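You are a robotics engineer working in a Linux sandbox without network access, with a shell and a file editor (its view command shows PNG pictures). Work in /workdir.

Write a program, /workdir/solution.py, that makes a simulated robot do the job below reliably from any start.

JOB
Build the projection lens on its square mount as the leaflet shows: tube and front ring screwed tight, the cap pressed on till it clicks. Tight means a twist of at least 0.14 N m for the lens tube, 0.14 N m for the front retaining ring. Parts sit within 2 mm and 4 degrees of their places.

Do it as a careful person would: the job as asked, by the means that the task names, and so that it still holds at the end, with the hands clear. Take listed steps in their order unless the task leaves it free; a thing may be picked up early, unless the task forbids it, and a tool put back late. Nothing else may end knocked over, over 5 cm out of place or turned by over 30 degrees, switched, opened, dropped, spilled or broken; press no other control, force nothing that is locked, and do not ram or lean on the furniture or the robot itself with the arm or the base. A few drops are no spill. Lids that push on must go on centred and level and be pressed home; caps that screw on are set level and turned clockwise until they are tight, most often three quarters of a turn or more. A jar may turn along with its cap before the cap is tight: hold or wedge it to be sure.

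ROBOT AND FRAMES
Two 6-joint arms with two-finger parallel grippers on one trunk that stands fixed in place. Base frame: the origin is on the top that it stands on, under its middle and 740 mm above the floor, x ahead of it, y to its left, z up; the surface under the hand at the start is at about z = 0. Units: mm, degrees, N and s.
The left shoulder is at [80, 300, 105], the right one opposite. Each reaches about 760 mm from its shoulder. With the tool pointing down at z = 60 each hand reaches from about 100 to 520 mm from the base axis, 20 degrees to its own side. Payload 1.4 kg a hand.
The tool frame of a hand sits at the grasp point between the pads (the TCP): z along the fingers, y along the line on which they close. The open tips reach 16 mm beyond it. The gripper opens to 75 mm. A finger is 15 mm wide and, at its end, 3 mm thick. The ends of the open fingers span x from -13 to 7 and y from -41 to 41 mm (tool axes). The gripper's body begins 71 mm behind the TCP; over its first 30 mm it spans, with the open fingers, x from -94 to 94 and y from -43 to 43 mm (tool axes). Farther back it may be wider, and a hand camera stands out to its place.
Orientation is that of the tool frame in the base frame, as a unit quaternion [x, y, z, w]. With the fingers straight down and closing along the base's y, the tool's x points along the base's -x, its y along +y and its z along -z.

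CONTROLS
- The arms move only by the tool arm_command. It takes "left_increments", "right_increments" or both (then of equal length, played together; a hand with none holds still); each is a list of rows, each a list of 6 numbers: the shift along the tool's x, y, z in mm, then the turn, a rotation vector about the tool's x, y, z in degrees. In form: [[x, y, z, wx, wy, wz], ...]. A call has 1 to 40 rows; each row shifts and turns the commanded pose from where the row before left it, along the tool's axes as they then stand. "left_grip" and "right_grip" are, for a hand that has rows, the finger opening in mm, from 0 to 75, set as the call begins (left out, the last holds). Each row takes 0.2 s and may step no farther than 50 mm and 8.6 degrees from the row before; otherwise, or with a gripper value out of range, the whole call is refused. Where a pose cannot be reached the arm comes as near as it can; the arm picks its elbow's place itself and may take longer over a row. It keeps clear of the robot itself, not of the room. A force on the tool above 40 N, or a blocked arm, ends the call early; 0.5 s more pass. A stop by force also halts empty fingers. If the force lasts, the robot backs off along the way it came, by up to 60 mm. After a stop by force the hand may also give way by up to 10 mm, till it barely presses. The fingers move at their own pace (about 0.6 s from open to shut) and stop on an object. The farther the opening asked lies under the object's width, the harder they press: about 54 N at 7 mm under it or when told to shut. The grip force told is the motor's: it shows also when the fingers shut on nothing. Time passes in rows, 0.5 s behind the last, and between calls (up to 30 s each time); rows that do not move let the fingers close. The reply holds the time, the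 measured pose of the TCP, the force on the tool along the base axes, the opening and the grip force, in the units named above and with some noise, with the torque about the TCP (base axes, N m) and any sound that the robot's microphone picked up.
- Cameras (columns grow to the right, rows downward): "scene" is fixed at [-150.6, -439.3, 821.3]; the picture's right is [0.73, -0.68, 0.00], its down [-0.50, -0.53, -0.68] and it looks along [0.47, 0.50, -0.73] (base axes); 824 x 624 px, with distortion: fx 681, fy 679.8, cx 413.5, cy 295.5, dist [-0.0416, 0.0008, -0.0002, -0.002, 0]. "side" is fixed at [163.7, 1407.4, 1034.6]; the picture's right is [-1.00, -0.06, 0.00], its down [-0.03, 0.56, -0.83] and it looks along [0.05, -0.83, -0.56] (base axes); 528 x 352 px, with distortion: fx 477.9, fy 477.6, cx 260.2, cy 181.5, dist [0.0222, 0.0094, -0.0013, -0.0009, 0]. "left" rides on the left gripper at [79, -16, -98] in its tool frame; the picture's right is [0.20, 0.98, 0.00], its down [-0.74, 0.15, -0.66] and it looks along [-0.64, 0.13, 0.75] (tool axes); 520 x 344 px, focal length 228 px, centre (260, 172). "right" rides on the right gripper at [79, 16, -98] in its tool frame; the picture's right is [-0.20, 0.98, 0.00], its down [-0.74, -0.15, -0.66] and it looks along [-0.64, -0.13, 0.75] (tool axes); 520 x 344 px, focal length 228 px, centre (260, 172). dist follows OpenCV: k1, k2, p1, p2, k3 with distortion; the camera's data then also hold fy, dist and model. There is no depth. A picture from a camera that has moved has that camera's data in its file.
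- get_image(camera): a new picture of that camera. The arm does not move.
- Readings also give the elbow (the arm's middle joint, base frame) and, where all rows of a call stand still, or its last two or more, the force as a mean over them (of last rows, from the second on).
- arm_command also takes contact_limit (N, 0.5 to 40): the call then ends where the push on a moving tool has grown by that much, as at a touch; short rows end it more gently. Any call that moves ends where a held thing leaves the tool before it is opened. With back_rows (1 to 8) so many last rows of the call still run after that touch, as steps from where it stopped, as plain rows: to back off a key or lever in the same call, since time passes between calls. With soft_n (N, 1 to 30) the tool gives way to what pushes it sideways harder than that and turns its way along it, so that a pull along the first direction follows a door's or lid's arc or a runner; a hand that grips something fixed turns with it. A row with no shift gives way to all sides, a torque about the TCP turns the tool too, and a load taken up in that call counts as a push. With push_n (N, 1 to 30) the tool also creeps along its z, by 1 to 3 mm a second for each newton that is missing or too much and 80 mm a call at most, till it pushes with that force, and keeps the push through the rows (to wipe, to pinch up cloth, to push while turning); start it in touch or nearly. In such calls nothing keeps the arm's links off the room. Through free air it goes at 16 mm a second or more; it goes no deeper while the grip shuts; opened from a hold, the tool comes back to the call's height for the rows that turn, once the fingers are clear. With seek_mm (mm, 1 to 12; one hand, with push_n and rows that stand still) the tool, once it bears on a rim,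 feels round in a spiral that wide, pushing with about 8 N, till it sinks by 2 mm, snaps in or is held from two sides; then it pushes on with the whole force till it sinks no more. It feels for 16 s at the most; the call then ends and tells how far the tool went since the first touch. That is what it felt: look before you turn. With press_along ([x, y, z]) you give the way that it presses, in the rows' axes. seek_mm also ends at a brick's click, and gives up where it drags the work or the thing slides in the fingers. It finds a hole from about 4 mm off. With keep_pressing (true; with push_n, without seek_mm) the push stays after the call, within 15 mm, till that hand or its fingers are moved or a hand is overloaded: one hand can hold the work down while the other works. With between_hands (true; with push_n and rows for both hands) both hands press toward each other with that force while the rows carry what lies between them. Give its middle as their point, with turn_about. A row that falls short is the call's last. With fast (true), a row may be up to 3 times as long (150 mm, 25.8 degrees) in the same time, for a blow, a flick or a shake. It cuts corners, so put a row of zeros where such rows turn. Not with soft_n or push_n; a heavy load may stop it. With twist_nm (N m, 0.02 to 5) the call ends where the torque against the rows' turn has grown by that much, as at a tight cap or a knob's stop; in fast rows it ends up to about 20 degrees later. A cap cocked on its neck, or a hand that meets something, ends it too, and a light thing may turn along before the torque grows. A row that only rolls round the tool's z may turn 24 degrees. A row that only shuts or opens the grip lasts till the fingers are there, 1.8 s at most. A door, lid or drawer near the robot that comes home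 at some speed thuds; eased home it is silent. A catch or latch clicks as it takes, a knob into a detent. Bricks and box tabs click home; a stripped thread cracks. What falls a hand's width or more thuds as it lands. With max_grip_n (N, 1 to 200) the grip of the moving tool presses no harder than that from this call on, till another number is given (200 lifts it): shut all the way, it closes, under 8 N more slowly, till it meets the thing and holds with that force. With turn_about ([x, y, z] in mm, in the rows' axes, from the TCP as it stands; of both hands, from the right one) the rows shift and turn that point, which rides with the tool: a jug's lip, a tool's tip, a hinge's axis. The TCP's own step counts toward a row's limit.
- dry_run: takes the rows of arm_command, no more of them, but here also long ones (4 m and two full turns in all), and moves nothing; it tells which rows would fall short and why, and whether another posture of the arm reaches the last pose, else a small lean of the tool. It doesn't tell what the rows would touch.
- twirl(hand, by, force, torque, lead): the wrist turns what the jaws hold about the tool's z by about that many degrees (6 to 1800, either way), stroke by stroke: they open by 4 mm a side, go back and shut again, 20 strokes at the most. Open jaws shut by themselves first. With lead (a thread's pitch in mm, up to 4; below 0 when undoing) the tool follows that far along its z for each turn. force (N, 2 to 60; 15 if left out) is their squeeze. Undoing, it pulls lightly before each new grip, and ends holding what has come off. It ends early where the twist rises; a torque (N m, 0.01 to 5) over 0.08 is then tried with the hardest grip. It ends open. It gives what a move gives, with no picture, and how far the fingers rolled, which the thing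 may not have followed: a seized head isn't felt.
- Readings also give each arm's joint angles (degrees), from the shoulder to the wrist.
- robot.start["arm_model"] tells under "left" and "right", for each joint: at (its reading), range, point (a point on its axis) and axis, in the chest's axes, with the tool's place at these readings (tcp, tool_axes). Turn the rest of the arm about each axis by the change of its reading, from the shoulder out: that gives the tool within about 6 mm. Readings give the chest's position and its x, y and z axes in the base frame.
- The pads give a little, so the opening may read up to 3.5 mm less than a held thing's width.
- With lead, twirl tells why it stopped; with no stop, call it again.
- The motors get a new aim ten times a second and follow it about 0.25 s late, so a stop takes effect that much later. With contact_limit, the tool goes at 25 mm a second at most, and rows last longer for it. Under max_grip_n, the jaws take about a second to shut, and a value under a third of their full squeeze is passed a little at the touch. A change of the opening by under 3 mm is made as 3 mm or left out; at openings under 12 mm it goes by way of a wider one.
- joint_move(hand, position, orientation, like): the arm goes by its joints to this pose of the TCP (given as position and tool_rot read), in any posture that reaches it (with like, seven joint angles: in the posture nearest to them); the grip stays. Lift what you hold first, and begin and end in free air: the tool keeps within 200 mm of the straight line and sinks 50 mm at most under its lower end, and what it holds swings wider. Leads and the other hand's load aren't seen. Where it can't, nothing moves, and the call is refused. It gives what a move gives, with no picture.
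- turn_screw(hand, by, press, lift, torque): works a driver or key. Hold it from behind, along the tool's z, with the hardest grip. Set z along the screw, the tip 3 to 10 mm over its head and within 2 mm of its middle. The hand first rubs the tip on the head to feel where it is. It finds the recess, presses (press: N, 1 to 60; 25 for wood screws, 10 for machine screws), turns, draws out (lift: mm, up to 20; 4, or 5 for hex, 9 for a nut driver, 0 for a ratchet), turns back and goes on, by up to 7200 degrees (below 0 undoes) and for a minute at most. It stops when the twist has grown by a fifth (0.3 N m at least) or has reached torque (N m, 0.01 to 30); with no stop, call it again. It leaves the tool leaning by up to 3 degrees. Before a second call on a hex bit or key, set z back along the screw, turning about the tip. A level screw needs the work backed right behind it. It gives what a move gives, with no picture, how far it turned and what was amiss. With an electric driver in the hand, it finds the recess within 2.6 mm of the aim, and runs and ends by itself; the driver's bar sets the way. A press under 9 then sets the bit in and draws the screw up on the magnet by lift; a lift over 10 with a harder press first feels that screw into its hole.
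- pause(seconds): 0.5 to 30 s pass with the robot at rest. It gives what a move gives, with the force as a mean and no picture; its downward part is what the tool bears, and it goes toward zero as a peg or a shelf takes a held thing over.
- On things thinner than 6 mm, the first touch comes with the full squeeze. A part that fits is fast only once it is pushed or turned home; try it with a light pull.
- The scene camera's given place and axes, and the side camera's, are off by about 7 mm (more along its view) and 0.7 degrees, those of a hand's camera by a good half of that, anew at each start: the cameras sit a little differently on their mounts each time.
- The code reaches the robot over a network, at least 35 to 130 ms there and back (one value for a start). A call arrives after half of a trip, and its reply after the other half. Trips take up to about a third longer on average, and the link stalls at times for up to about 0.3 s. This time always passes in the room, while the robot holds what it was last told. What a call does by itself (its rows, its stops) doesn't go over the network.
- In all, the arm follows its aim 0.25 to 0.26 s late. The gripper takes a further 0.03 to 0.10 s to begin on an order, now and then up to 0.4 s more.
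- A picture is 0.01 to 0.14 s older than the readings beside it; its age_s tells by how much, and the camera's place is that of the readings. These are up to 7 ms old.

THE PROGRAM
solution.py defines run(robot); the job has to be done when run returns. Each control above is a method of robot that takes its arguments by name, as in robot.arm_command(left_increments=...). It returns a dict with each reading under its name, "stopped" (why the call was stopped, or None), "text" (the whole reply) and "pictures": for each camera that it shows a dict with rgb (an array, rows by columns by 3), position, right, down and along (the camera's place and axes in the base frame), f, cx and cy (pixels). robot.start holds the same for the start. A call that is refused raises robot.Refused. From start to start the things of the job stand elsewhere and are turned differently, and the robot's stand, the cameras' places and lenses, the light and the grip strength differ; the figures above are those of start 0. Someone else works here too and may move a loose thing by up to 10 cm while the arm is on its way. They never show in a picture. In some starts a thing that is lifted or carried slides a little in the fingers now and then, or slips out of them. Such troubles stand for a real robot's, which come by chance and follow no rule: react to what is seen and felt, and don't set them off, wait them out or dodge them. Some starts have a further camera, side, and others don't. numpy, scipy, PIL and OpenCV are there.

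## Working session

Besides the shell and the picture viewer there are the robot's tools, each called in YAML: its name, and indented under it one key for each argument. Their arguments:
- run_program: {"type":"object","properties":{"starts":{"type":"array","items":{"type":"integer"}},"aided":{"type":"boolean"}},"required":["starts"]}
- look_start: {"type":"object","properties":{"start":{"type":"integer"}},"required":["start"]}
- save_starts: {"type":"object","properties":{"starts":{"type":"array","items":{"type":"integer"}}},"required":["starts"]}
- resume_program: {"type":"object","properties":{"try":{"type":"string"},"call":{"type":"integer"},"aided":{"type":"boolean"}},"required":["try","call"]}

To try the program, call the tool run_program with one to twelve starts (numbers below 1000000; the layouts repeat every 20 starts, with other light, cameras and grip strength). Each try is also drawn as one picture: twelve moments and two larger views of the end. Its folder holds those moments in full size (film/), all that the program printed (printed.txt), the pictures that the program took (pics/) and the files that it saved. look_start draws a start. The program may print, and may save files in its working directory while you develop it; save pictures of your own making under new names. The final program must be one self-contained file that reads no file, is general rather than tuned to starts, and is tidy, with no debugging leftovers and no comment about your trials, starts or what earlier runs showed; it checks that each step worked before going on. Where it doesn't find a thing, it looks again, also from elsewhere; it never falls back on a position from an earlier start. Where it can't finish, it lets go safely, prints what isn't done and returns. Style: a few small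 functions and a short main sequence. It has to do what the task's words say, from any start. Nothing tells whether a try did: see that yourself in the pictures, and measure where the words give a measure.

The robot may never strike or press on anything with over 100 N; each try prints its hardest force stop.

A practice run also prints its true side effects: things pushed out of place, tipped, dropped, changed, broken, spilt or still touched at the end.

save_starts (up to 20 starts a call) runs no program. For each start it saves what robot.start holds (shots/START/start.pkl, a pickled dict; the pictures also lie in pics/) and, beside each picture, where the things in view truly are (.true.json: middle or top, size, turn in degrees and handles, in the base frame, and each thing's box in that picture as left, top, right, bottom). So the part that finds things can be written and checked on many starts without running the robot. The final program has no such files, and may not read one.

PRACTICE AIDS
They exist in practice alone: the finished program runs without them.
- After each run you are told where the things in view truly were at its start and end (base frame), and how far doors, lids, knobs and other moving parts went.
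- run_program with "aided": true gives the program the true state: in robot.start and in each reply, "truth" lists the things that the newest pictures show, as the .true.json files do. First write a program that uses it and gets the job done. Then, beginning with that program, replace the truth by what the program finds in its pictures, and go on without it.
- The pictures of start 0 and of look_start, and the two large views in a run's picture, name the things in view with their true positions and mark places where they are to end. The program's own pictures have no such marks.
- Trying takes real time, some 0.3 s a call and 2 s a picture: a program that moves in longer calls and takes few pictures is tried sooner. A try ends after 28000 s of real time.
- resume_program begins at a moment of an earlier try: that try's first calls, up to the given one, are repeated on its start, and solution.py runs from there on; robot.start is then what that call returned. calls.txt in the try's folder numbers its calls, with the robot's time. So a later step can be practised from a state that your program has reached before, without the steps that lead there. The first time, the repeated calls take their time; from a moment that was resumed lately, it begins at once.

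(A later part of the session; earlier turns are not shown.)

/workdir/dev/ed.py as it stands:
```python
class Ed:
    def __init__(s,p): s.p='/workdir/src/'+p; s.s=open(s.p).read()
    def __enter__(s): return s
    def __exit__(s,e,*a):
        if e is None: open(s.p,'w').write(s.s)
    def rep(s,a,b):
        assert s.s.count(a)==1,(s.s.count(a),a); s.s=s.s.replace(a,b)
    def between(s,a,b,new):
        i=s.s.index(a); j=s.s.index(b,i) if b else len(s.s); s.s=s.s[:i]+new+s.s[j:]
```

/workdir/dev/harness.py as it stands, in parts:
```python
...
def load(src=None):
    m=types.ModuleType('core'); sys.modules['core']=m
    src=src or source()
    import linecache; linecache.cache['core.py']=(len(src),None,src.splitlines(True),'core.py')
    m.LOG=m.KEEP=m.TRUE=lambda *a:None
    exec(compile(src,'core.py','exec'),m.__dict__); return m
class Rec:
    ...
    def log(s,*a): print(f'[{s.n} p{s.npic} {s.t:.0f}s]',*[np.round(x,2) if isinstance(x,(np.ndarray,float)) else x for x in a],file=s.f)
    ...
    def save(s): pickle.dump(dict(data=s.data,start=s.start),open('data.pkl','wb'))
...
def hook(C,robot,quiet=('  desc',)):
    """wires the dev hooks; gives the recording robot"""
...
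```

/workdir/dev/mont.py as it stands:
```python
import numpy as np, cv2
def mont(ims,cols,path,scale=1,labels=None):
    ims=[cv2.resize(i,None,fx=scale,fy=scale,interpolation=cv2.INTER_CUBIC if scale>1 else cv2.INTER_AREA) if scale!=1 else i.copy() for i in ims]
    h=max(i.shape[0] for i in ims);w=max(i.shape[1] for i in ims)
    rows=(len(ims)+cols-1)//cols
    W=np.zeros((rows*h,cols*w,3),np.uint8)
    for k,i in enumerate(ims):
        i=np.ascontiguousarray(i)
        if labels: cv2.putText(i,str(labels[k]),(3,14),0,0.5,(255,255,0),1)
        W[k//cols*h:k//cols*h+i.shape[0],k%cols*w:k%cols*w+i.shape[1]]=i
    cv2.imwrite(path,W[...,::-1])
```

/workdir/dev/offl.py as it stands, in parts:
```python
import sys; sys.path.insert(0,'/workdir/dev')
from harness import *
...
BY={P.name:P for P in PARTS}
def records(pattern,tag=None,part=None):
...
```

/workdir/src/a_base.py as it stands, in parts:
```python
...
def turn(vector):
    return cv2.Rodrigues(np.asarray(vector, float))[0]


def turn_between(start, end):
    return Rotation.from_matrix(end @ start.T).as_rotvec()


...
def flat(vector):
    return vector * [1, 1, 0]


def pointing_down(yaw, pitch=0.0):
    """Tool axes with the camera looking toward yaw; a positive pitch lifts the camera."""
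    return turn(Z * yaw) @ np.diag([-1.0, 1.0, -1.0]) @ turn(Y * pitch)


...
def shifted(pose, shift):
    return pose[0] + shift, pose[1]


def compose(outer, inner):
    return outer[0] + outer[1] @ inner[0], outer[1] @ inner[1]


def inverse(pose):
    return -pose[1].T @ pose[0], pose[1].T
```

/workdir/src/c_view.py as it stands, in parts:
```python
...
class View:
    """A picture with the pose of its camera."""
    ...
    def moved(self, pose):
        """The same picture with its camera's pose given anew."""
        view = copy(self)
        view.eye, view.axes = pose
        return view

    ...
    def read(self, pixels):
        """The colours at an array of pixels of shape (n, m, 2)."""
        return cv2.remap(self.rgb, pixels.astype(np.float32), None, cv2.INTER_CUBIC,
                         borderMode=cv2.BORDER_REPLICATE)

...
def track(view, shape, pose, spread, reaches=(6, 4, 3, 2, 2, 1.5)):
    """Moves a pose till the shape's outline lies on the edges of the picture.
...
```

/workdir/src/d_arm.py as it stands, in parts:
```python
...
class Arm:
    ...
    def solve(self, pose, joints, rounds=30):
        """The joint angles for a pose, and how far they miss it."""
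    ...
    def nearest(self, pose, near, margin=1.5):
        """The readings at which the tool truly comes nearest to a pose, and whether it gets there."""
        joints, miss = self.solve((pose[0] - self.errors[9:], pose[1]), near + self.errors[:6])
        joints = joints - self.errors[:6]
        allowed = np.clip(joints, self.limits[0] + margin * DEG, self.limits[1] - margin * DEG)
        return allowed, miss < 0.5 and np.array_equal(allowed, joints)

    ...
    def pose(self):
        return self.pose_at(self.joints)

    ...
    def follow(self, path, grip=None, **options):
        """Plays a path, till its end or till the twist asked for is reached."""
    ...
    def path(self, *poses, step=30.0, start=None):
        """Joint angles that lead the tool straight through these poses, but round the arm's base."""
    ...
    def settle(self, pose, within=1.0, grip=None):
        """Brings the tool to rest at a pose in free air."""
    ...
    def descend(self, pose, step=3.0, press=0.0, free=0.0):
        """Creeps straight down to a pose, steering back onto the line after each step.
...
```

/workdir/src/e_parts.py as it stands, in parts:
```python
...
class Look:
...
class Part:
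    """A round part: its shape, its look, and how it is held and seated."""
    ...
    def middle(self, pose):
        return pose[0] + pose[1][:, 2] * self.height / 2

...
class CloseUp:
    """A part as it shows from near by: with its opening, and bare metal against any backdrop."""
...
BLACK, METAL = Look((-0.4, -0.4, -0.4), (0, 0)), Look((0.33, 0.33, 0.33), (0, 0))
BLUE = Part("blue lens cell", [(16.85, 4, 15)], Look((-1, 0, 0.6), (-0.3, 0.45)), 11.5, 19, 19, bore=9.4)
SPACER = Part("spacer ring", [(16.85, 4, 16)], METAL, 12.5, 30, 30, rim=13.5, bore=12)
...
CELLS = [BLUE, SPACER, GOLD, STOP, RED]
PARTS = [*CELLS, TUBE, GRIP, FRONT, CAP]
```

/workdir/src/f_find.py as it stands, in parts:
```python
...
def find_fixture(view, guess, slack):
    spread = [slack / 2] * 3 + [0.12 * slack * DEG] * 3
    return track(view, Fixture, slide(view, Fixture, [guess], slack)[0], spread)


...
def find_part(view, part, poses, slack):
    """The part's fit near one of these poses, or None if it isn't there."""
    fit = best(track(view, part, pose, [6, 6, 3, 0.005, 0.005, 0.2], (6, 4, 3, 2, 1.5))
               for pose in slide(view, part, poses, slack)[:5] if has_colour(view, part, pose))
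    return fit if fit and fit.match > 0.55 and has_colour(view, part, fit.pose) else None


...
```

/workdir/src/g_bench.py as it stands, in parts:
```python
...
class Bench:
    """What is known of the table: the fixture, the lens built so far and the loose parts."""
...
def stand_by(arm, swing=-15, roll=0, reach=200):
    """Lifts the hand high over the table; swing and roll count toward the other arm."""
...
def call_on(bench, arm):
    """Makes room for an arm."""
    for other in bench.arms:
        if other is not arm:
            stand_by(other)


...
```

View /tmp/m.png

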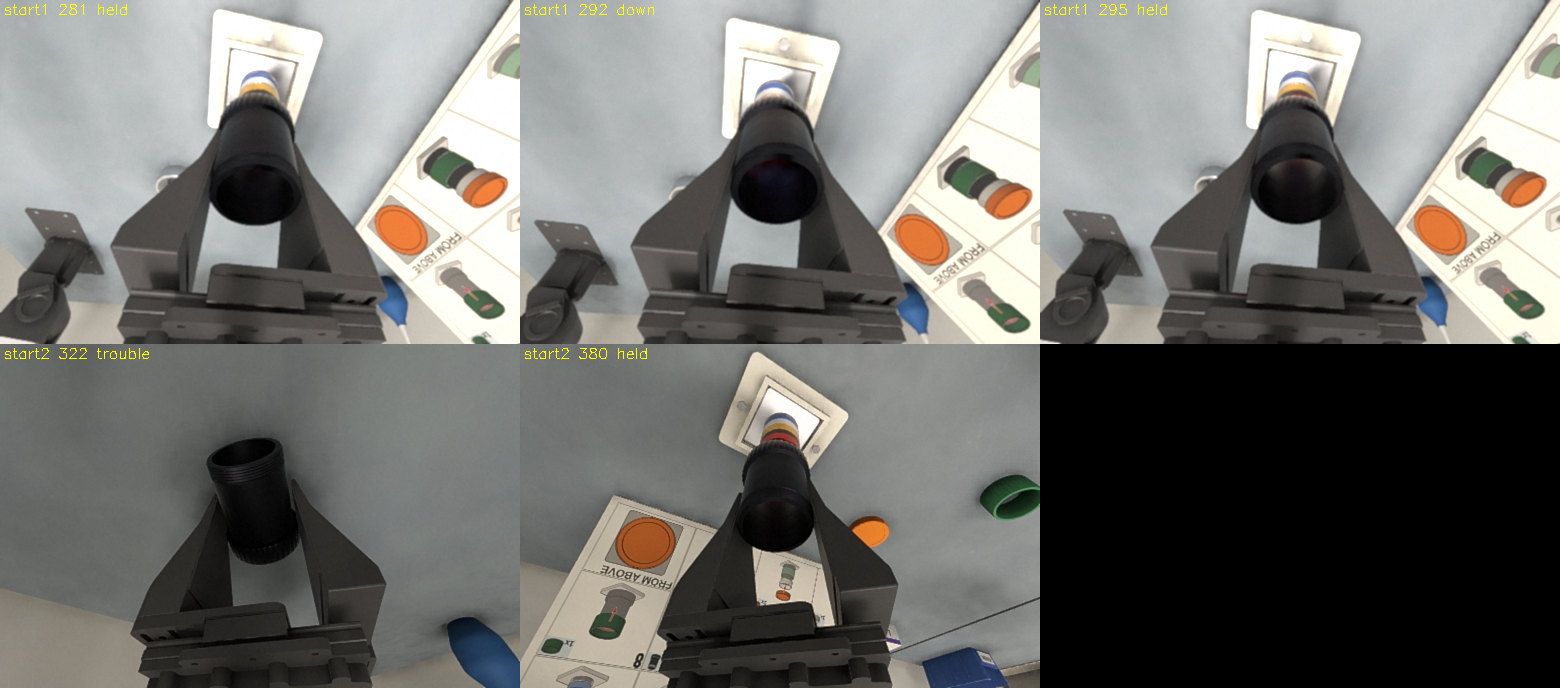

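```bash
cd /workdir && for s in 0 1 2 3 4 6 7 8; do grep -e ' after ' runs/025_start$s/log.txt | head -16 | grep -v -e 'False T' -e 'tube' | sed -e 's/^\[[0-9]* p[0-9]* [0-9]*s\] *after/'$s'/' -e 's/ lens cell//' -e 's/  */ /g' | grep -e blue -e spacer -e gold -e aper -e red ; done | sort -k2,2 -s | cut -c1-110; echo; grep ' after ' runs/025_start*/log.txt | grep 'False T' | sed -e 's/.*start//' -e 's/log.txt.*after//' | grep -v '^[18]/ blue' | cut -c1-110
```

```text
0 aperture stop 0.9 [ 0.36 0.94 -0.27] 0.94 1.14 True T[ 0. 1. 55.5] 0 124.0
1 aperture stop 0.94 [-0.2 0.21 -0.35] 0.96 4.89 True T[ 0. 1. 55.5] 0 17.0
3 aperture stop 0.94 [-1.05 -1.43 0.09] 0.96 3.21 True T[-2. -1. 55.5] 0 -154.0
4 aperture stop 0.94 [ 0.09 -0.09 0.03] 0.94 0.55 True T[ 0. 0. 55.5] 0 47.0
7 aperture stop 0.94 [-0.79 -0. 1.29] 0.98 1.4 True T[-1. 0. 55.5] 0 -27.0
0 blue 0.96 [ 0.64 -0.42 -0.57] 0.94 0.51 True T[ 0. 0. 19.5] 0 171.0
1 blue 0.94 [ 0.21 -0.52 -0.6 ] 0.95 0.9 True T[ 0. 0. 19.5] 0 89.0
2 blue 0.94 [ 0.41 0.27 -0.21] 0.96 3.43 True T[ 0. 0. 19.5] 0 28.0
3 blue 0.97 [-0.21 -0.3 -0.42] 0.99 2.85 True T[-1. 0. 19.5] 0 -148.0
4 blue 0.92 [ 0.48 0.05 -0.19] 0.91 2.04 True T[ 0. 0. 19.5] 0 -141.0
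6 blue 0.94 [0.07 0.08 0.61] 0.96 2.56 True T[ 0. 0. 19.5] 0 105.0
7 blue 0.94 [ 0.42 -0.41 0.6 ] 0.96 3.93 True T[ 0. 0. 19.5] 0 -148.0
8 blue 0.97 [-0.01 0.67 -0.54] 0.97 2.24 True T[ 0. 1. 19.5] 0 -177.0
8 blue 0.28 [ 0.07 0.86 -0.01] 0.4 15.69 True T[-1. 1. 19.5] 0 -177.0
8 blue 0.29 [-0.25 0.58 0.02] 0.39 14.88 True T[-1. 1. 19.5] 0 -177.0
8 blue 0.29 [0.19 1.18 0.11] 0.36 20.82 True T[-1. 1. 19.5] 0 -177.0
8 blue 0.31 [-0.08 1.09 0.26] 0.39 22.96 True T[-1. 1. 19.5] 0 -177.0
8 blue 0.25 [-0.17 0.76 0.04] 0.39 17.33 True T[-1. 1. 19.5] 0 -177.0
8 blue 0.3 [ 0.09 0.92 -0.08] 0.41 21.28 True T[-1. 1. 19.5] 0 -177.0
8 blue 0.31 [ 0.12 1.22 -0. ] 0.41 21.93 True T[-1. 1. 19.5] 0 -177.0
0 gold 0.92 [ 1. 0.16 -0.49] 0.93 1.91 True T[ 0. 1. 42.5] 0 -159.0
1 gold 0.89 [-0.18 0.11 -1.05] 0.94 1.86 True T[ 0. 0. 42.5] 0 -77.0
2 gold 0.97 [-1.08 -1.05 0.17] 0.98 2.93 True T[-1. -1. 42.5] 0 23.0
3 gold 0.93 [-0.72 -0.99 -0.22] 0.92 1.41 True T[-1. -1. 42.5] 0 -92.0
4 gold 0.85 [ 0.22 -0.12 -0.43] 0.87 1.1 True T[-1. 0. 42.5] 0 -175.0
6 gold 0.94 [0.51 0.7 0.41] 0.98 3.11 True T[ 0. 1. 42.5] 0 60.0
7 gold 0.94 [-0.55 -0.01 0.49] 0.96 1.95 True T[-1. 0. 42.5] 0 -4.0
8 gold 0.97 [ 0.38 0.55 -0.69] 0.95 2.75 True T[ 0. 1. 42.5] 0 30.0
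8 gold 0.39 [ 0.01 0.69 -0.11] 0.46 9.65 True T[ 0. 1. 42.5] 0 30.0
0 red 0.75 [-0.47 1.24 -0.4 ] 0.78 0.43 True T[-1. 1. 64.] 0 -54.0
0 red 0.84 [-0.3 1. -0.45] 0.84 0.16 True T[-1. 1. 64.] 0 -54.0
1 red 0.67 [-0.2 0.78 -0.33] 0.69 3.03 True T[ 0. 0. 64.] 0 -176.0
1 red 0.76 [-7.39 5.2 0.37] 0.16 14.45 True T[-9. 6. 68.] 0 -144.0
2 red 0.77 [-1.02 -1.33 -0.08] 0.79 2.26 True T[-2. -1. 64.] 0 -168.0
2 red 0.84 [-1.25 -1.42 -0.08] 0.85 1.37 True T[-2. -1. 64.] 0 -168.0
3 red 0.72 [ 0.15 0.52 -0.18] 0.79 2.75 True T[ 0. 1. 64.] 0 -67.0
4 red 0.76 [-0.43 -0.58 -0.41] 0.79 1.37 True T[-1. -1. 64.] 0 0.0
6 red 0.79 [0.37 0.86 0.21] 0.78 2.87 True T[ 0. 1. 64.] 0 -52.0
7 red 0.8 [-1.24 0.27 0.18] 0.8 2.91 True T[-2. 0. 64.] 0 152.0
1 spacer ring 0.77 [ 1.01 -1.52 0.86] 0.78 2.07 True T[ 1. -1. 32.] 8 -102.0
2 spacer ring 0.82 [-1.13 -0.79 0.77] 0.84 1.38 True T[-1. -1. 30.] 0 -76.0
2 spacer ring 0.83 [-0.98 -0.66 0.6 ] 0.88 2.18 True T[-1. -1. 30.] 0 -76.0
2 spacer ring 0.85 [-1.05 -0.77 0.7 ] 0.86 1.75 True T[-1. -1. 30.] 0 -76.0
3 spacer ring 0.63 [3.8 1.44 0.31] 0.85 8.81 True T[ 2. 1. 33.] 12 61.0
3 spacer ring 0.72 [-0.46 -0.22 0.43] 0.72 0.94 True T[ 0. 0. 30.] 0 55.0
4 spacer ring 0.75 [ 0.44 -0.1 0.26] 0.75 1.24 True T[ 0. 0. 30.] 0 29.0
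6 spacer ring 0.73 [0.79 0.16 0.97] 0.76 0.89 True T[ 1. 0. 30.] 0 -28.0
7 spacer ring 0.85 [-0.24 0.01 1.15] 0.86 1.35 True T[ 0. 0. 30.] 0 -110.0
8 spacer ring 0.68 [ 1.48 -1.05 0.68] 0.86 5.47 True T[ 1. -1. 33.] 9 -32.0

0/ spacer ring 0.78 [0.96 0.64 0.1 ] 0.79 0.35 False T[ 1.  1. 30.] 0 -42.0
0/ lens tube 0.16 [ 5.96 -2.54  0.19] 0.34 13.52 False T[  36.  -370.    -8.5] 94 172.0
1/ aperture stop 0.4 [-0.76  1.49 -0.05] 0.55 15.81 False T[-1.   1.  54.5] 0 41.0
1/ gold lens cell 0.48 [-1.8   1.   -0.14] 0.48 11.69 False T[-1.   1.  41.5] 0 -53.0
1/ spacer ring 0.48 [-1.07  1.27 -0.07] 0.59 20.28 False T[-1.  1. 30.] 0 -101.0
2/ spacer ring 0.34 [-0.7   2.28 -0.24] 0.87 1.42 False T[ 0.  0. 30.] 0 -77.0
2/ gold lens cell 0.43 [-4.   -2.34 -0.42] 0.28 16.59 False T[-34.  183.    0.5] 0 49.0
2/ gold lens cell 0.19 [-0.64  1.08  0.09] 0.34 19.95 False T[-33.  179.    0.5] 0 51.0
2/ aperture stop 0.87 [-0.97 -0.94  0.58] 0.92 3.0 False T[-1.  -1.  55.5] 0 -176.0
2/ lens tube 0.2 [3.1  0.04 0.06] 0.37 11.58 False T[  -8.  -333.    -8.5] 94 92.0
3/ lens tube 0.93 [ 1.1   0.3  -1.58] 0.93 0.54 False T[ 0.   0.  15.5] 0 -70.0
4/ ribbed grip ring 0.45 [-0.91 -0.67  0.11] 0.55 7.74 False T[ 0.  0. 29.] 0 -166.0
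6/ aperture stop 0.87 [1.34 0.78 0.81] 0.98 0.52 False T[ 1.   1.  55.5] 0 108.0
6/ lens tube 0.95 [0.25 0.5  0.35] 0.95 0.2 False T[ 0.   0.  19.5] 0 -166.0
7/ lens tube 0.94 [ 0.54 -0.   -0.54] 0.95 1.29 False T[ 0.   0.  15.5] 0 -17.0
8/ aperture stop 0.68 [ 3.03 -1.54  0.43] 0.84 10.85 False T[ 1.   0.  57.5] 9 -77.0
8/ spacer ring 0.37 [-0.22  0.62 -0.08] 0.44 11.61 False T[ 0.  1. 30.] 0 -35.0
```

```bash
cd /workdir && cat > /tmp/h.py <<'E'
import sys; sys.path.insert(0,'/workdir/dev')
from offl import *
# samples for calibrating the shapes
H=[];A=[]
for run in sys.argv[1:]:
  for run in sorted(glob.glob(f'/workdir/runs/{run}_*')):
    cur=None; src=load(open(run+'/core.py').read()); old={P.name:P for P in src.PARTS}
    for d in records(run.split('/')[-1]):
        P=d['P']
        if d['tag']=='pick':
            f=src.find_part(d['view'],old[P.name],[d['extra']],15); cur=f and dict(run=d['run'],P=P.name,pickview=d['view'],place=f.pose,views=[])
        if d['tag']=='after':
            cur=None
            for lv in (P.rest,P.home):
                if d['tilt']==0 and abs(d['foot'][2]-lv)<.8 and norm(d['foot'][:2])<3:
                    A.append(dict(run=d['run'],P=P.name,view=d['view'].moved(compose(inverse(d['extra']),(d['view'].eye,d['view'].axes))),foot=flat(d['foot'])+lv*Z)); break
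        if d['tag']=='held' and cur and cur['P']==P.name and len(cur['views'])<2:
            if not cur['views']: cur['first']=d['extra']; cur['trues']=[]
            fx=find_fixture(d['view'],d['mount'],9).pose
            tool=compose(inverse(fx),d['pose'])
            cur['trues'].append(compose(inverse(tool),(d['foot'],np.eye(3)))[0]); cur['views'].append(d['view'].moved(d['camera']))
            if len(cur['views'])==2 and d['tilt']<3 and norm(np.mean(cur['trues'],0)-cur['first'][0])<6: H.append(cur)
def plain(v): return dict(v.__dict__)
for h in H: h['pickview']=plain(h['pickview']); h['views']=[plain(v) for v in h['views']]
for a in A: a['view']=plain(a['view'])
pickle.dump((H,A),open('/tmp/held.pkl','wb'))
E
python3 /tmp/h.py 025; cat > /tmp/h2.py <<'E'
import sys; sys.path.insert(0,'/workdir/dev')
from offl import *
import dataclasses
np.set_printoptions(precision=2)
H,A=pickle.load(open('/tmp/held.pkl','rb'))
def V(d): v=View.__new__(View); v.__dict__.update(d); return v
def variant(P,s,dz):
    return dataclasses.replace(P,walls=[(r*s,a+dz,b+dz) for r,a,b in P.walls],rim=P.rim*s,bore=P.bore and P.bore+dz)
def errors(P):
    h=[];a=[];m=[];m2=[]
    for o in H:
        if o['P']!=P.name: continue
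        v=V(o['pickview']); f=find_part(v,P,[o['place']],3)
        if f is None: continue
        R=o['first'][1]@o['place'][1].T
        held=shifted(o['first'],R@(f.pose[0]-o['place'][0])*[1,0,1]); h0=held[0]
        for v in o['views']: f=track(V(v),CloseUp(P),held,[3,.4,1.5,.005,.03,.001]); held=f.pose
        t=np.mean(o['trues'],0); up=held[1][:,2]
        h.append(np.r_[P.middle(held)+Z*P.height/2-t,(h0-t)[2]]); m.append(f.match)
    for o in A:
        if o['P']!=P.name: continue
        v=V(o['view']); f=track(v,CloseUp(P),(o['foot'],np.eye(3)),[3,3,.3,.005,.005,.001])
        u=flat(v.eye)/norm(flat(v.eye)); e=f.pose[0]-o['foot']; a.append([e@u,e@np.cross(Z,u)]); m2.append(f.match)
    return np.array(h),np.array(a),np.mean(m),np.mean(m2)
for P in PARTS:
    x=np.array([1.,0.])
    def show(x):
        h,a,m,m2=errors(variant(P,*x)); print(f"{P.name[:6]} s{x[0]:.3f} dz{x[1]:5.2f} n{len(h)} hand{h.mean(0)}±{h.std(0)} m{m:.2f} after{a.mean(0)}±{a.std(0)} m{m2:.2f}")
    show(x)
    if len(sys.argv)>1: continue
    def F(x): h,a,_,_=errors(variant(P,*x)); return np.array([h[:,0].mean(),a[:,0].mean()])
    for it in range(2):
        f=F(x); J=np.stack([(F(x+[.01,0])-F(x-[.01,0]))/.02,(F(x+[0,.5])-F(x-[0,.5]))/1],1); x=x-np.linalg.solve(J,f)
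    show(x)
E
python3 /tmp/h2.py
```

```text
blue l s1.000 dz 0.00 n8 hand[-0.84 -0.06  0.47  0.53]±[0.76 0.26 0.77 0.88] m0.82 after[-0.06  0.11]±[0.72 0.46] m0.48
blue l s0.988 dz 0.41 n8 hand[-0.03 -0.04 -0.25 -0.55]±[0.67 0.19 0.66 0.85] m0.83 after[0.35 0.09]±[0.82 0.55] m0.47
spacer s1.000 dz 0.00 n8 hand[ 0.58 -0.09 -1.73 -3.11]±[0.36 0.23 0.42 0.87] m0.70 after[-0.21 -0.33]±[0.26 0.82] m0.71
spacer s1.010 dz 0.58 n8 hand[ 0.01 -0.14 -0.41 -1.37]±[0.31 0.27 0.54 0.85] m0.68 after[-0.    0.07]±[0.22 0.26] m0.78
gold l s1.000 dz 0.00 n8 hand[-0.92  0.08  0.48 -0.24]±[0.22 0.4  0.78 1.01] m0.62 after[-0.38  0.17]±[0.52 0.13] m0.92
gold l s0.988 dz 0.51 n8 hand[-0.02  0.13 -0.28 -1.15]±[0.25 0.28 0.73 1.02] m0.62 after[-0.01  0.15]±[0.51 0.12] m0.90
apertu s1.000 dz 0.00 n8 hand[ 0.31 -0.17 -1.05 -0.95]±[0.78 0.21 0.98 0.98] m0.63 after[-0.45  0.3 ]±[0.28 0.33] m0.85
apertu s1.004 dz 0.83 n8 hand[-0.06 -0.2   0.27  0.36]±[0.78 0.26 0.99 0.97] m0.63 after[-0.01  0.25]±[0.28 0.36] m0.91
red le s1.000 dz 0.00 n7 hand[-1.02 -0.24  0.71  0.45]±[0.4  0.34 0.69 1.28] m0.57 after[-0.23  0.04]±[0.53 0.45] m0.75
red le s0.984 dz 0.54 n7 hand[ 0.03 -0.14 -0.25 -0.98]±[0.45 0.2  0.8  1.27] m0.58 after[-0.    0.02]±[0.43 0.46] m0.75
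lens t s1.000 dz 0.00 n6 hand[-0.17 -0.23 -0.6   1.1 ]±[0.78 0.35 1.29 1.91] m0.52 after[-0.8   0.04]±[0.35 0.25] m0.83
lens t s0.998 dz 3.13 n6 hand[ 0.01 -0.23  2.35  3.9 ]±[0.78 0.32 1.29 1.93] m0.51 after[ 0.   -0.01]±[0.32 0.2 ] m0.58
ribbed s1.000 dz 0.00 n6 hand[-0.77 -0.31 -0.29 -0.53]±[0.64 0.73 0.96 1.28] m0.58 after[0.57 0.1 ]±[0.34 0.38] m0.53
ribbed s0.889 dz-17.82 n1 hand[  6.46   1.37 -25.89 -29.99]±[0. 0. 0. 0.] m0.49 after[ 0.15 -0.24]±[0.33 1.22] m0.25
front  s1.000 dz 0.00 n6 hand[ 0.57  0.   -1.31 -0.89]±[0.68 0.18 0.74 0.52] m0.61 after[ 0.21 -0.05]±[0.28 0.32] m0.59
front  s1.008 dz-0.01 n6 hand[ 0.02 -0.07 -0.56  0.2 ]±[0.69 0.19 0.76 0.53] m0.61 after[0.   0.07]±[0.29 0.28] m0.74
orange s1.000 dz 0.00 n6 hand[ 1.21  0.08 -1.75 -2.07]±[1.3  0.26 0.9  0.69] m0.84 after[-0.17  0.01]±[0.21 0.32] m0.81
orange s1.016 dz 0.91 n6 hand[-0.02 -0.09  0.79  0.77]±[1.22 0.34 0.81 0.66] m0.83 after[-0.03  0.18]±[0.42 0.16] m0.81
```

```bash
cd /workdir && cat > /tmp/e.py <<'E'
import sys; sys.path.insert(0,'/workdir/dev')
from ed import Ed
with Ed('e_parts.py') as e:
    e.between('BLUE = Part(','CELLS = ','''BLUE = Part("blue lens cell", [(16.65, 4, 15)], Look((-1, 0, 0.6), (-0.3, 0.45)), 11.5, 19.5, 19.5, bore=9.4)
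SPACER = Part("spacer ring", [(17.05, 4, 16)], METAL, 12.5, 30.5, 30.5, rim=13.75, bore=12)
GOLD = Part("gold lens cell", [(16.65, 4, 17)], Look((0.6, 0, -1), (0.25, -0.6)), 13.5, 42.5, 42.5, bore=11.6)
STOP = Part("aperture stop", [(16.8, 4, 13)], BLACK, 9.5, 55.5, 55.5)
RED = Part("red lens cell", [(16.6, 4, 14)], Look((0.6, -1, 0), (0.95, 0)), 10.5, 64.5, 64.5, bore=8.6)
TUBE = Part("lens tube", [(24.5, 0, 13.3), (21.1, 13.3, 63)], BLACK, 28, 19.5, 15.5)
GRIP = Part("ribbed grip ring", [(25.2, 0, 26)], Look((-1, 0.6, 0), (-0.35, -0.25)), 20, 66.5, 29, wall=4.5)
FRONT = Part("front retaining ring", [(24.1, 0, 20)], METAL, 10, 76, 72, rim=21.15)
CAP = Part("orange dust cap", [(27.35, 0, 12)], Look((0.6, 0, -1), (0.45, -0.5)), 8, 86, 85)
''')
E
python3 /tmp/e.py; cat > /tmp/h3.py <<'E'
import sys; sys.path.insert(0,'/workdir/dev')
from offl import *
np.set_printoptions(precision=2)
H,A=pickle.load(open('/tmp/held.pkl','rb'))
def V(d): v=View.__new__(View); v.__dict__.update(d); return v
for o in H:
    P=BY[o['P']]; f=find_part(V(o['pickview']),P,[o['place']],3)
    R=o['first'][1]@o['place'][1].T
    o['h0']=shifted(o['first'],R@(f.pose[0]-o['place'][0])*[1,0,1])
def ev(name,spread,reaches=(6,4,3,2,2,1.5),mode='chain'):
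    E={}
    for o in H:
        P=BY[o['P']]; held=o['h0']; fs=[]
        for v in o['views']:
            f=track(V(v),CloseUp(P),held if mode=='chain' else o['h0'],spread,reaches); held=f.pose; fs.append(P.middle(held))
        mid=np.mean(fs,0) if mode=='mean' else fs[-1]
        E.setdefault(P.name,[]).append(mid+Z*P.height/2-np.mean(o['trues'],0))
    print(f'{name:24}',' '.join(f"{np.mean(E[P.name],0)[0]:5.2f}±{np.std(E[P.name],0)[0]:.2f}" for P in PARTS),'| rms',np.sqrt(np.mean(np.square(np.vstack([E[P.name] for P in CELLS])),0)))
ev('pick only',[.01]*3+[.0001]*3)
ev('now',[3,.4,1.5,.005,.03,.001])
ev('mean',[3,.4,1.5,.005,.03,.001],mode='mean')
ev('z.4 last',[3,.4,.4,.005,.03,.001],mode='last')
ev('z.4 mean',[3,.4,.4,.005,.03,.001],mode='mean')
ev('z.4 chain',[3,.4,.4,.005,.03,.001])
ev('z.4 chain p.005',[3,.4,.4,.005,.005,.001])
ev('z1.5 chain p.005',[3,.4,1.5,.005,.005,.001])
ev('z.4 chain short',[3,.4,.4,.005,.01,.001],(3,2,2,1.5))
ev('z.7 chain short',[3,.4,.7,.005,.01,.001],(3,2,2,1.5))
ev('z.25 chain short',[3,.4,.25,.005,.01,.001],(3,2,2,1.5))
ev('z.7 mean short',[3,.4,.7,.005,.01,.001],(3,2,2,1.5),'mean')
E
python3 /tmp/h3.py
```

```text
pick only                 0.35±0.95  0.30±0.74  0.50±0.56 -0.11±0.53  0.43±0.62 -0.98±0.79  2.89±0.83 -0.74±0.93  0.50±1.77 | rms [0.79 0.32 1.55]
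now                      -0.02±0.67 -0.18±0.34 -0.07±0.27 -0.20±0.81 -0.08±0.37 -0.17±0.78 -0.14±0.67 -0.00±0.66  0.24±1.28 | rms [0.55 0.29 1.02]
mean                      0.01±0.73  0.03±0.47 -0.00±0.25 -0.18±0.56  0.05±0.39 -0.45±0.77 -0.13±0.58 -0.09±0.75  0.24±1.30 | rms [0.52 0.26 1.11]
z.4 last                  0.07±0.73  0.22±0.62  0.42±0.28 -0.33±0.45  0.36±0.60 -1.76±1.39  0.11±0.79 -0.28±0.62  0.29±1.19 | rms [0.63 0.25 1.4 ]
z.4 mean                  0.12±0.78  0.17±0.61  0.40±0.28 -0.41±0.42  0.39±0.59 -1.78±1.38  0.05±0.70 -0.29±0.63  0.28±1.22 | rms [0.65 0.26 1.41]
z.4 chain                 0.03±0.73  0.19±0.60  0.28±0.26 -0.49±0.42  0.30±0.54 -1.55±1.28  0.10±0.75 -0.18±0.65  0.26±1.20 | rms [0.61 0.28 1.32]
z.4 chain p.005          -0.00±0.75  0.20±0.59  0.15±0.17 -0.44±0.46  0.15±0.51 -0.97±0.69  0.20±0.89 -0.17±0.69  0.21±1.24 | rms [0.58 0.28 1.25]
z1.5 chain p.005         -0.37±0.63 -0.14±0.55 -0.39±0.31 -0.50±0.54 -0.54±0.52 -0.68±0.70 -0.09±0.70 -0.08±0.95  0.21±1.30 | rms [0.66 0.3  0.78]
z.4 chain short          -0.07±0.72  0.20±0.59  0.16±0.17 -0.46±0.45  0.09±0.55 -1.14±0.79  1.80±1.31 -0.18±0.69  0.19±1.30 | rms [0.58 0.27 1.22]
z.7 chain short          -0.27±0.68  0.06±0.54 -0.17±0.21 -0.56±0.46 -0.17±0.48 -0.76±0.71  1.66±1.51 -0.06±0.80  0.24±1.29 | rms [0.59 0.29 0.96]
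z.25 chain short          0.07±0.78  0.26±0.64  0.39±0.28 -0.41±0.44  0.36±0.58 -1.91±1.37  1.68±1.43 -0.31±0.64  0.22±1.21 | rms [0.65 0.27 1.42]
z.7 mean short           -0.05±0.75  0.13±0.57  0.05±0.17 -0.44±0.44  0.11±0.52 -0.92±0.69  2.05±1.54 -0.15±0.72  0.27±1.27 | rms [0.57 0.26 1.16]
```

```bash
cd /workdir && cat > /tmp/lag.py <<'E'
import glob,re,numpy as np
np.set_printoptions(suppress=True,precision=1,linewidth=200)
def vec(s): return np.array(s.replace('[','').replace(']','').split(),float)
for f in sorted(glob.glob('/workdir/runs/025_*/log.txt')):
    desc=[];k=0;free=[]
    for l in open(f):
        l=l.split(']',1)[1] if l.startswith('[') else l
        if l.startswith(' plan'): name=l.split()[1]
        elif l.startswith('   plate'): desc=[]
        elif l.startswith('   desc'): desc.append((float(l.split()[1]),vec(re.search(r'(\[.*?\])',l)[1])[2]))
        elif l.startswith('   height'):
            D=np.array(desc); lag=D[:,1]-D[:,0]
            if name in('blue','red','lens'): print(f.split('/')[-2][9:],name,'h',D[-7:,1] if name!='lens' else '','lag',lag)
E
python3 /tmp/lag.py
```

```text
0 blue h [11.9 10.1  8.2  6.2  2.3  1.6  1. ] lag [2.5 2.3 3.6 4.7 5.7 4.8 7.1 9.5]
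0 red h [9.1 5.9 3.9 2.9 1.1 0.8 0.2] lag [-1.3 -1.5 -0.5  1.5  2.7  5.4  7.8]
0 lens h  lag [ 0.1  1.3  1.   2.2  3.   3.8  2.9  2.8  4.5  3.3  4.6  5.9  6.1  7.   6.1  8.7  8.7  6.6  7.9  7.4  6.5  6.1  7.3  6.5  7.3 10.1]
1 blue h [11.7  8.7  6.6  4.   2.1  0.2 -0.5] lag [0.8 0.8 1.7 2.1 3.3 4.3 6.6]
1 red h [10.9  8.3  3.5  0.5  0.2 -0.  -0.2] lag [2.5 2.8 1.1 1.  3.8 6.5 9.4]
1 lens h  lag [ 2.1  3.2  2.9  2.3  3.5  5.6  7.5 10.1 12.9]
1 lens h  lag [-15.6 -11.7  -8.9  -3.1   0.8   5.4   6.4   9.2  11.8  11.3  12.9]
2 blue h [10.9  8.7  6.3  4.5  2.4  0.   0. ] lag [0.8 1.5 2.1 3.3 4.2 4.8 7.8]
2 red h [10.6  7.8  5.8  2.8  0.3  0.1 -0.1] lag [-0.3 -0.2  0.9  0.9  1.4  4.2  6.9]
2 lens h  lag [-0.5  0.5  0.7  1.8  2.6  3.4  4.2  3.8  3.1  3.7  3.3  2.7  4.   3.7  3.9  3.7  3.4  3.7  3.7  3.9  3.7  3.9  3.8  5.6  8.5]
3 blue h [11.4  9.7  7.7  6.4  3.1  0.5 -0.4] lag [0.6 1.9 2.9 4.6 4.3 4.7 6.8]
3 red h [12.1  9.   6.   4.2  3.4  3.1  2.8] lag [ 1.4  1.3  1.3  2.5  4.6  7.4 10. ]
3 lens h  lag [1.7 0.5 1.  1.2 1.5 2.  1.4 1.6 3.2 3.5 5.  4.7 4.3 4.1 4.8 3.2 4.4 4.1 6.2 5.4 3.5 4.6 5.  4.2 7.1 9.8]
4 blue h [12.2  8.9  7.9  5.3  2.5  0.2 -0.1] lag [1.5 1.2 3.2 3.6 3.8 4.5 7.2]
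4 red h [10.4  6.2  3.7  1.4  1.   1.   0.5] lag [ 2.7  2.3  1.1  1.6  2.3  4.9  7.9 10.4]
4 lens h  lag [2.6 2.  2.5 3.1 3.5 3.8 4.1 3.5 4.7 2.2 3.4 3.6 4.6 4.6 4.8 5.2 5.5 4.5 3.9 3.6 3.5 4.  4.6 4.7 7.4 9.7]
6 blue h [7.4 5.7 5.2 3.5 2.1 1.5 1.3] lag [-0.7 -0.7  0.6  3.2  4.5  6.   8.4 11.2]
6 red h [10.2  7.3  4.4  2.6  1.7  1.5  1.3] lag [-0.   0.1  0.2  1.4  3.5  6.3  9.1]
6 lens h  lag [ 2.6  4.   6.   4.9  4.8  5.3  6.2  5.9  5.5  5.5  4.9  3.9  3.8  3.7  3.   3.   5.4  5.5  4.5  6.2  5.6  6.4  5.8  5.8  7.8 10.5]
7 blue h [9.6 8.3 7.4 7.1 3.1 1.4 1. ] lag [ 0.8  2.5  4.6  7.3  6.4  7.7 10.3]
7 red h [ 8.2  6.8  5.2  2.4  0.4 -0.1 -0.3] lag [-2.5 -0.9  0.5  0.7  1.7  4.2  7. ]
7 lens h  lag [2.3 4.7 6.3 6.2 6.7 3.8 4.  4.9 5.9 5.9 5.6 5.7 4.  3.4 5.8 6.2 5.7 6.  4.8 6.3 4.1 3.5 3.9 6.6 9.7]
8 blue h [ 5.3  3.4  0.3 -0.1 -0.6 -0.9 -1.1] lag [-3.4 -3.1 -2.  -2.2  0.4  2.9  5.6  8.4]
```

```bash
cd /workdir && cat > /tmp/lag.py <<'E'
import glob,re,sys,numpy as np
np.set_printoptions(suppress=True,precision=1,linewidth=200)
def vec(s): return np.array(s.replace('[','').replace(']','').split(),float)
for f in sorted(glob.glob(f'/workdir/runs/{sys.argv[1]}_*/log.txt')):
    desc=[];k=0;free=[]
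    for l in open(f):
        l=l.split(']',1)[1] if l.startswith('[') else l
        if l.startswith(' plan'): name=l.split()[1]
        elif l.startswith('   plate'): desc=[]
        elif l.startswith('   desc'): desc.append(vec(re.search(r'(\[.*?\])',l)[1]))
        elif l.startswith('   height'):
            if name in sys.argv[2:]: print(f.split('/')[-2][9:],name[:4],' '.join(f"({x:4.1f},{y:4.1f},{z:4.1f})" for x,y,z in desc[:7]))
E
python3 /tmp/lag.py 025 spacer gold aperture
```

```text
0 spac ( 0.5, 0.0, 5.0) ( 0.3, 0.2, 3.9) (-0.7, 0.7, 1.9) (-0.3, 0.7, 1.1) (-0.3, 0.6, 1.1) (-0.4, 0.6, 0.9) (-0.4, 0.6, 0.7)
0 gold ( 1.3, 0.1, 9.1) (-0.1,-0.7, 7.0) ( 0.1,-0.5, 4.8) ( 1.1, 0.1, 1.8) ( 0.8,-0.5,-0.7) ( 0.9,-0.8,-1.1) ( 0.2,-1.3,-1.2)
0 aper ( 1.9,-0.2,13.9) ( 0.4,-0.2,11.1) ( 0.1, 0.3, 8.5) ( 0.9, 0.6, 4.9) (-0.5, 0.6, 2.1) (-0.6,-0.0,-0.4) (-0.3,-0.0,-1.1)
1 spac (-0.5, 0.4,11.8) ( 0.4,-0.5,11.7) ( 0.4, 0.1, 8.4) ( 0.1,-0.4, 6.2) ( 1.2,-1.9, 4.0) ( 1.3,-1.9, 3.9) ( 0.5,-1.1, 2.2)
1 gold (-0.2,-0.5,14.9) ( 0.3,-0.8,13.6) (-0.4, 0.0,10.3) ( 1.2,-1.6, 8.7) ( 0.1,-1.0, 4.1) (-1.0, 0.1, 0.1) ( 0.5, 0.3,-2.1)
1 aper ( 1.4,-1.9,12.9) ( 0.1, 0.7, 7.4) (-0.5,-0.7, 5.3) ( 0.0, 0.1, 3.1) ( 0.0, 0.0, 2.2) (-0.4,-0.1,-0.7) (-0.5,-0.1,-0.8)
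2 spac ( 0.7,-0.1, 9.7) ( 0.1, 0.1, 8.2) ( 0.1, 0.5, 6.2) ( 0.6, 0.7, 4.2) (-0.0,-0.0, 1.6) (-0.0, 0.1, 1.4) ( 0.1, 0.2, 1.2)
2 spac ( 0.7, 0.4,11.0) ( 0.3, 0.6, 8.9) (-0.3, 0.1, 6.3) ( 0.2, 0.3, 5.2) ( 0.0,-0.2, 4.5) (-1.0, 0.2, 2.8) (-0.9,-0.5, 1.9)
2 gold ( 0.8,-0.3,10.9) ( 0.3,-0.5, 8.8) ( 1.2,-0.2, 6.9) ( 0.6, 0.3, 4.0) ( 0.5, 0.2, 1.2) ( 0.6, 0.2,-0.2) ( 0.8, 0.4,-0.5)
2 aper ( 1.1, 0.6,14.2) ( 0.2,-0.4,10.3) ( 1.1, 0.5, 9.2) (-0.1, 0.1, 6.0) (-0.6,-0.4, 3.0) (-0.8, 0.1, 2.0) (-0.8, 0.0, 1.4)
3 spac (-1.5,-1.6, 8.6) ( 0.3, 0.3, 8.0) ( 2.1, 1.5, 7.1) ( 1.7, 0.9, 5.6) ( 0.1, 0.3, 4.0) ( 0.1, 0.3, 3.9) ( 0.1, 0.4, 3.8)
3 spac (-1.9,-1.3,10.9) (-0.6,-0.3,10.6) ( 1.6, 0.3, 8.3) ( 0.6,-0.0, 5.1) ( 0.9, 0.3, 4.4) ( 1.0, 0.2, 3.3) ( 0.8, 0.0, 2.9)
3 gold ( 1.0, 0.7,13.3) ( 1.1,-0.4,12.2) (-0.5,-1.3, 9.2) ( 0.5,-0.1, 6.7) ( 0.4, 0.7, 3.5) (-0.2,-0.0, 0.2) ( 0.2,-0.5,-0.8)
3 aper ( 0.3,-0.3,13.9) ( 0.7, 0.9,10.5) (-0.5, 0.1, 7.8) (-0.0, 0.4, 6.8) ( 1.1, 0.9, 4.5) ( 0.9, 0.7, 4.0) ( 0.3, 0.2, 2.4)
4 spac ( 1.4, 0.9,11.9) ( 1.2, 0.8,10.7) ( 0.5, 0.5, 8.0) ( 0.4, 0.1, 4.9) ( 0.6, 0.1, 2.4) ( 0.5,-0.1, 0.8) ( 0.4, 0.2, 0.7)
4 gold ( 1.2, 0.4,11.7) (-0.8,-0.7, 7.8) (-0.4, 0.6, 6.0) ( 0.1, 0.2, 4.5) ( 0.4,-0.1, 3.5) ( 0.6, 0.4, 0.4) ( 0.4, 0.3,-1.6)
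4 aper (-1.4,-0.6,12.5) (-0.3,-0.1,11.0) ( 2.8, 1.4, 9.8) (-0.4, 0.1, 4.9) (-0.6,-0.2, 2.3) ( 0.0,-0.2, 1.4) ( 0.0,-0.1, 1.2)
6 spac (-1.4, 0.4,11.6) (-0.2, 0.5, 9.4) ( 1.6, 0.8, 8.5) (-0.1,-0.0, 5.0) ( 0.2, 0.5, 3.4) ( 0.9, 0.2, 1.1) ( 0.8, 0.4, 0.9)
6 gold ( 1.7, 1.1,12.5) ( 2.1, 1.0, 9.5) (-0.0, 0.0, 5.6) ( 0.8, 0.3, 5.2) (-0.2, 0.5, 3.2) ( 0.3, 0.6, 1.1) ( 0.7, 0.8, 0.1)
6 aper ( 1.8, 0.7,13.3) ( 0.2,-0.5, 9.3) ( 0.1, 0.2, 7.4) ( 0.0, 0.6, 5.0) ( 0.5, 0.8, 3.0) ( 0.6, 0.4, 2.9) ( 0.5, 0.6, 2.6)
7 spac (-0.5,-0.7,11.3) ( 0.0, 0.1,11.0) ( 1.1, 0.1, 9.2) ( 1.2, 0.2, 7.4) ( 0.4, 0.8, 5.0) (-0.6, 0.2, 1.8) (-0.5, 0.0, 1.6)
7 gold ( 0.7, 1.5, 9.1) ( 0.5, 0.3, 5.3) (-0.4, 0.4, 2.4) (-0.1, 0.0, 0.2) (-0.2, 0.2, 0.0) (-0.0,-0.0,-0.3) (-0.1, 0.1,-0.1)
7 aper ( 2.4, 1.6,12.4) ( 0.6, 0.5, 7.0) ( 0.2,-0.1, 4.0) (-0.4,-0.4, 2.1) (-0.6,-0.4, 1.9) (-0.8,-0.1, 1.7) (-0.9,-0.2, 1.6)
8 spac ( 0.6,-1.5, 7.4) ( 0.4,-1.0, 6.0) ( 0.3,-1.1, 5.7) ( 0.1,-1.2, 5.5) ( 0.3,-0.8, 5.2) ( 0.5,-0.7, 5.1) ( 0.6,-0.7, 4.6)
8 gold ( 0.8,-1.0,13.2) ( 2.3,-2.6,12.5) ( 2.3,-1.1,10.2) (-1.0, 0.2, 5.8) (-0.4,-0.4, 4.2) ( 1.5,-1.3, 2.6) ( 1.8,-1.5, 2.4)
8 aper ( 0.3,-0.3,15.9) ( 0.7,-0.8,15.9) ( 0.1, 0.2, 8.4) ( 0.6,-0.5, 6.7) ( 0.2,-0.5, 6.4) (-0.6, 0.4, 4.2) (-0.7, 0.2, 4.0)
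```

```bash
cd /workdir && cat > solution.py <<'E'
import sys; sys.path.insert(0,'/workdir/dev')
from harness import *
def run(robot):
    C=load(); rb=hook(C,robot); B=C.Bench(rb); Z=C.Z; rng=np.random.default_rng(0)
    for A in B.arms:
        C.call_on(B,A); C.stand_by(A)
        res={}
        for rep in range(5):
            for name,hs,rows in (('28-14-0 r1',(14,0),1),('28-14-0 r3',(14,0),3),('28-18-9-0 r1',(18,9,0),1),('28-18-9-0 r2',(18,9,0),2),('28-12-6-0 r1',(12,6,0),1),('28-18-9-0 g.7',(18,9,0),2),('old',None,0)):
                sw=-np.sign(A.base[1])*rng.uniform(20,45)*C.DEG
                goal=A.base+C.turn(Z*sw)@C.X*rng.uniform(250,360)+Z*rng.uniform(75,100),C.pointing_down(sw)
                if hs is None:
                    A.settle(C.shifted(goal,10*Z),1.5); A.descend(goal,free=.5,press=.01)
                else:
                    A.settle(C.shifted(goal,28*Z),5)
                    for h in hs:
                        want=A.nearest(C.shifted(goal,h*Z),A.joints)[0]
                        if 'g.7' in name and h!=hs[0]: lag=.7*(A.aim-A.joints)+.3*lag
                        else: lag=A.aim-A.joints
                        A.follow(list(np.linspace(A.aim,want+lag,rows+1)[1:]))
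                e=A.pose[0]-goal[0]; e=C.turn(-Z*sw)@e
                res.setdefault(name,[]).append(np.r_[e,np.linalg.norm(C.turn_between(goal[1],A.pose[1]))/C.DEG])
                if name=='28-14-0 r3': rb.log('lag',(A.aim-A.joints)/C.DEG)
        for k,v in res.items(): rb.log(A.side,k,'|',np.mean(v,0),np.sqrt(np.mean(np.square(v),0)))
        rb.data.append(res)
    rb.save()
E
```

```text
(no output)
```

run_program:
  starts: [1,3,8]

```text
start 1: the program ran to its end; ended at 598 s after 283 calls; force stops 0; side effects: none; picture: runs/026_start1/film.png
truly, at the start (base frame, mm): blue lens cell middle [230.0, 81.0, 8.0], turned 81.0 degrees; spacer ring middle [414.0, -169.0, 8.0], turned -96.0 degrees; gold lens cell middle [167.0, -119.0, 9.0], turned -109.0 degrees; aperture stop middle [360.0, -36.0, 7.0], turned -2.0 degrees; red lens cell middle [201.0, -10.0, 7.0], turned 163.0 degrees; ribbed grip ring middle [393.0, 352.0, 13.0], turned 40.0 degrees; lens tube middle [238.0, -203.0, 23.0], turned -105.0 degrees; front retaining ring middle [251.0, -101.0, 10.0], turned -61.0 degrees; orange dust cap middle [293.0, 165.0, 6.0], turned -110.0 degrees; dust blower middle [665.0, -310.0, 66.0], turned -90.0 degrees; square lens mount middle [330.0, 40.0, 16.0], turned -90.0 degrees; sealed lens paper pack middle [660.0, 430.0, 23.0], turned -85.0 degrees; lens leaflet middle [610.0, 59.0, 133.0], turned -88.0 degrees
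truly, at the end (base frame, mm): blue lens cell middle [230.0, 81.0, 8.0], turned 81.0 degrees; spacer ring middle [414.0, -169.0, 8.0], turned -96.0 degrees; gold lens cell middle [167.0, -119.0, 9.0], turned -109.0 degrees; aperture stop middle [360.0, -36.0, 7.0], turned -2.0 degrees; red lens cell middle [201.0, -10.0, 7.0], turned 163.0 degrees; ribbed grip ring middle [393.0, 352.0, 13.0], turned 40.0 degrees; lens tube middle [238.0, -203.0, 23.0], turned -105.0 degrees; front retaining ring middle [251.0, -101.0, 10.0], turned -61.0 degrees; orange dust cap middle [293.0, 165.0, 6.0], turned -110.0 degrees; square lens mount middle [330.0, 40.0, 16.0], turned -90.0 degrees; dust blower middle [665.0, -310.0, 66.0], turned -90.0 degrees; lens leaflet middle [610.0, 59.0, 133.0], turned -88.0 degrees; sealed lens paper pack middle [660.0, 430.0, 23.0], turned -85.0 degrees

start 3: the program ran to its end; ended at 588 s after 284 calls; force stops 0; side effects: none; picture: runs/026_start3/film.png
truly, at the start (base frame, mm): blue lens cell middle [166.0, -73.0, 8.0], turned -117.0 degrees; spacer ring middle [322.0, -402.0, 8.0], turned 7.0 degrees; gold lens cell middle [398.0, -67.0, 9.0], turned -15.0 degrees; aperture stop middle [290.0, -310.0, 7.0], turned 173.0 degrees; red lens cell middle [401.0, 214.0, 7.0], turned 29.0 degrees; ribbed grip ring middle [261.0, 65.0, 13.0], turned -60.0 degrees; lens tube middle [314.0, -520.0, 23.0], turned 91.0 degrees; front retaining ring middle [143.0, -340.0, 10.0], turned -91.0 degrees; orange dust cap middle [328.0, -42.0, 6.0], turned -78.0 degrees; lens leaflet middle [572.0, -190.0, 133.0], turned -89.0 degrees; square lens mount middle [280.0, -160.0, 16.0], turned -90.0 degrees; sealed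 lens paper pack middle [610.0, 230.0, 23.0], turned -85.0 degrees; dust blower middle [615.0, -510.0, 66.0], turned -90.0 degrees; rework bin middle [610.0, 620.0, 38.0], turned -90.0 degrees
truly, at the end (base frame, mm): blue lens cell middle [166.0, -73.0, 8.0], turned -117.0 degrees; spacer ring middle [322.0, -402.0, 8.0], turned 7.0 degrees; gold lens cell middle [398.0, -67.0, 9.0], turned -15.0 degrees; aperture stop middle [290.0, -310.0, 7.0], turned 173.0 degrees; red lens cell middle [401.0, 214.0, 7.0], turned 29.0 degrees; ribbed grip ring middle [261.0, 65.0, 13.0], turned -60.0 degrees; lens tube middle [314.0, -520.0, 23.0], turned 91.0 degrees; front retaining ring middle [143.0, -340.0, 10.0], turned -91.0 degrees; orange dust cap middle [328.0, -42.0, 6.0], turned -78.0 degrees; square lens mount middle [280.0, -160.0, 16.0], turned -90.0 degrees; lens leaflet middle [572.0, -190.0, 133.0], turned -89.0 degrees; sealed lens paper pack middle [610.0, 230.0, 23.0], turned -85.0 degrees; dust blower middle [615.0, -510.0, 66.0], turned -90.0 degrees

start 8: the program ran to its end; ended at 594 s after 283 calls; force stops 0; side effects: none; picture: runs/026_start8/film.png
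truly, at the start (base frame, mm): blue lens cell middle [266.0, -51.0, 8.0], turned 168.0 degrees; spacer ring middle [394.0, -34.0, 8.0], turned -64.0 degrees; gold lens cell middle [149.0, 10.0, 9.0], turned 34.0 degrees; aperture stop middle [209.0, 10.0, 7.0], turned -94.0 degrees; red lens cell middle [451.0, -122.0, 7.0], turned 16.0 degrees; ribbed grip ring middle [378.0, 354.0, 13.0], turned -59.0 degrees; lens tube middle [221.0, -169.0, 23.0], turned 149.0 degrees; front retaining ring middle [306.0, -138.0, 10.0], turned -92.0 degrees; orange dust cap middle [279.0, 192.0, 6.0], turned 139.0 degrees; dust blower middle [665.0, -310.0, 66.0], turned -90.0 degrees; square lens mount middle [330.0, 40.0, 16.0], turned -90.0 degrees; sealed lens paper pack middle [660.0, 430.0, 23.0], turned -85.0 degrees; lens leaflet middle [623.0, 48.0, 133.0], turned -96.0 degrees
truly, at the end (base frame, mm): blue lens cell middle [266.0, -51.0, 8.0], turned 168.0 degrees; spacer ring middle [394.0, -34.0, 8.0], turned -64.0 degrees; gold lens cell middle [149.0, 10.0, 9.0], turned 34.0 degrees; aperture stop middle [209.0, 10.0, 7.0], turned -94.0 degrees; red lens cell middle [451.0, -122.0, 7.0], turned 16.0 degrees; ribbed grip ring middle [378.0, 354.0, 13.0], turned -59.0 degrees; lens tube middle [221.0, -169.0, 23.0], turned 149.0 degrees; front retaining ring middle [306.0, -138.0, 10.0], turned -92.0 degrees; orange dust cap middle [279.0, 192.0, 6.0], turned 139.0 degrees; square lens mount middle [330.0, 40.0, 16.0], turned -90.0 degrees; dust blower middle [665.0, -310.0, 66.0], turned -90.0 degrees; lens leaflet middle [623.0, 48.0, 133.0], turned -96.0 degrees; sealed lens paper pack middle [660.0, 430.0, 23.0], turned -85.0 degrees
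```

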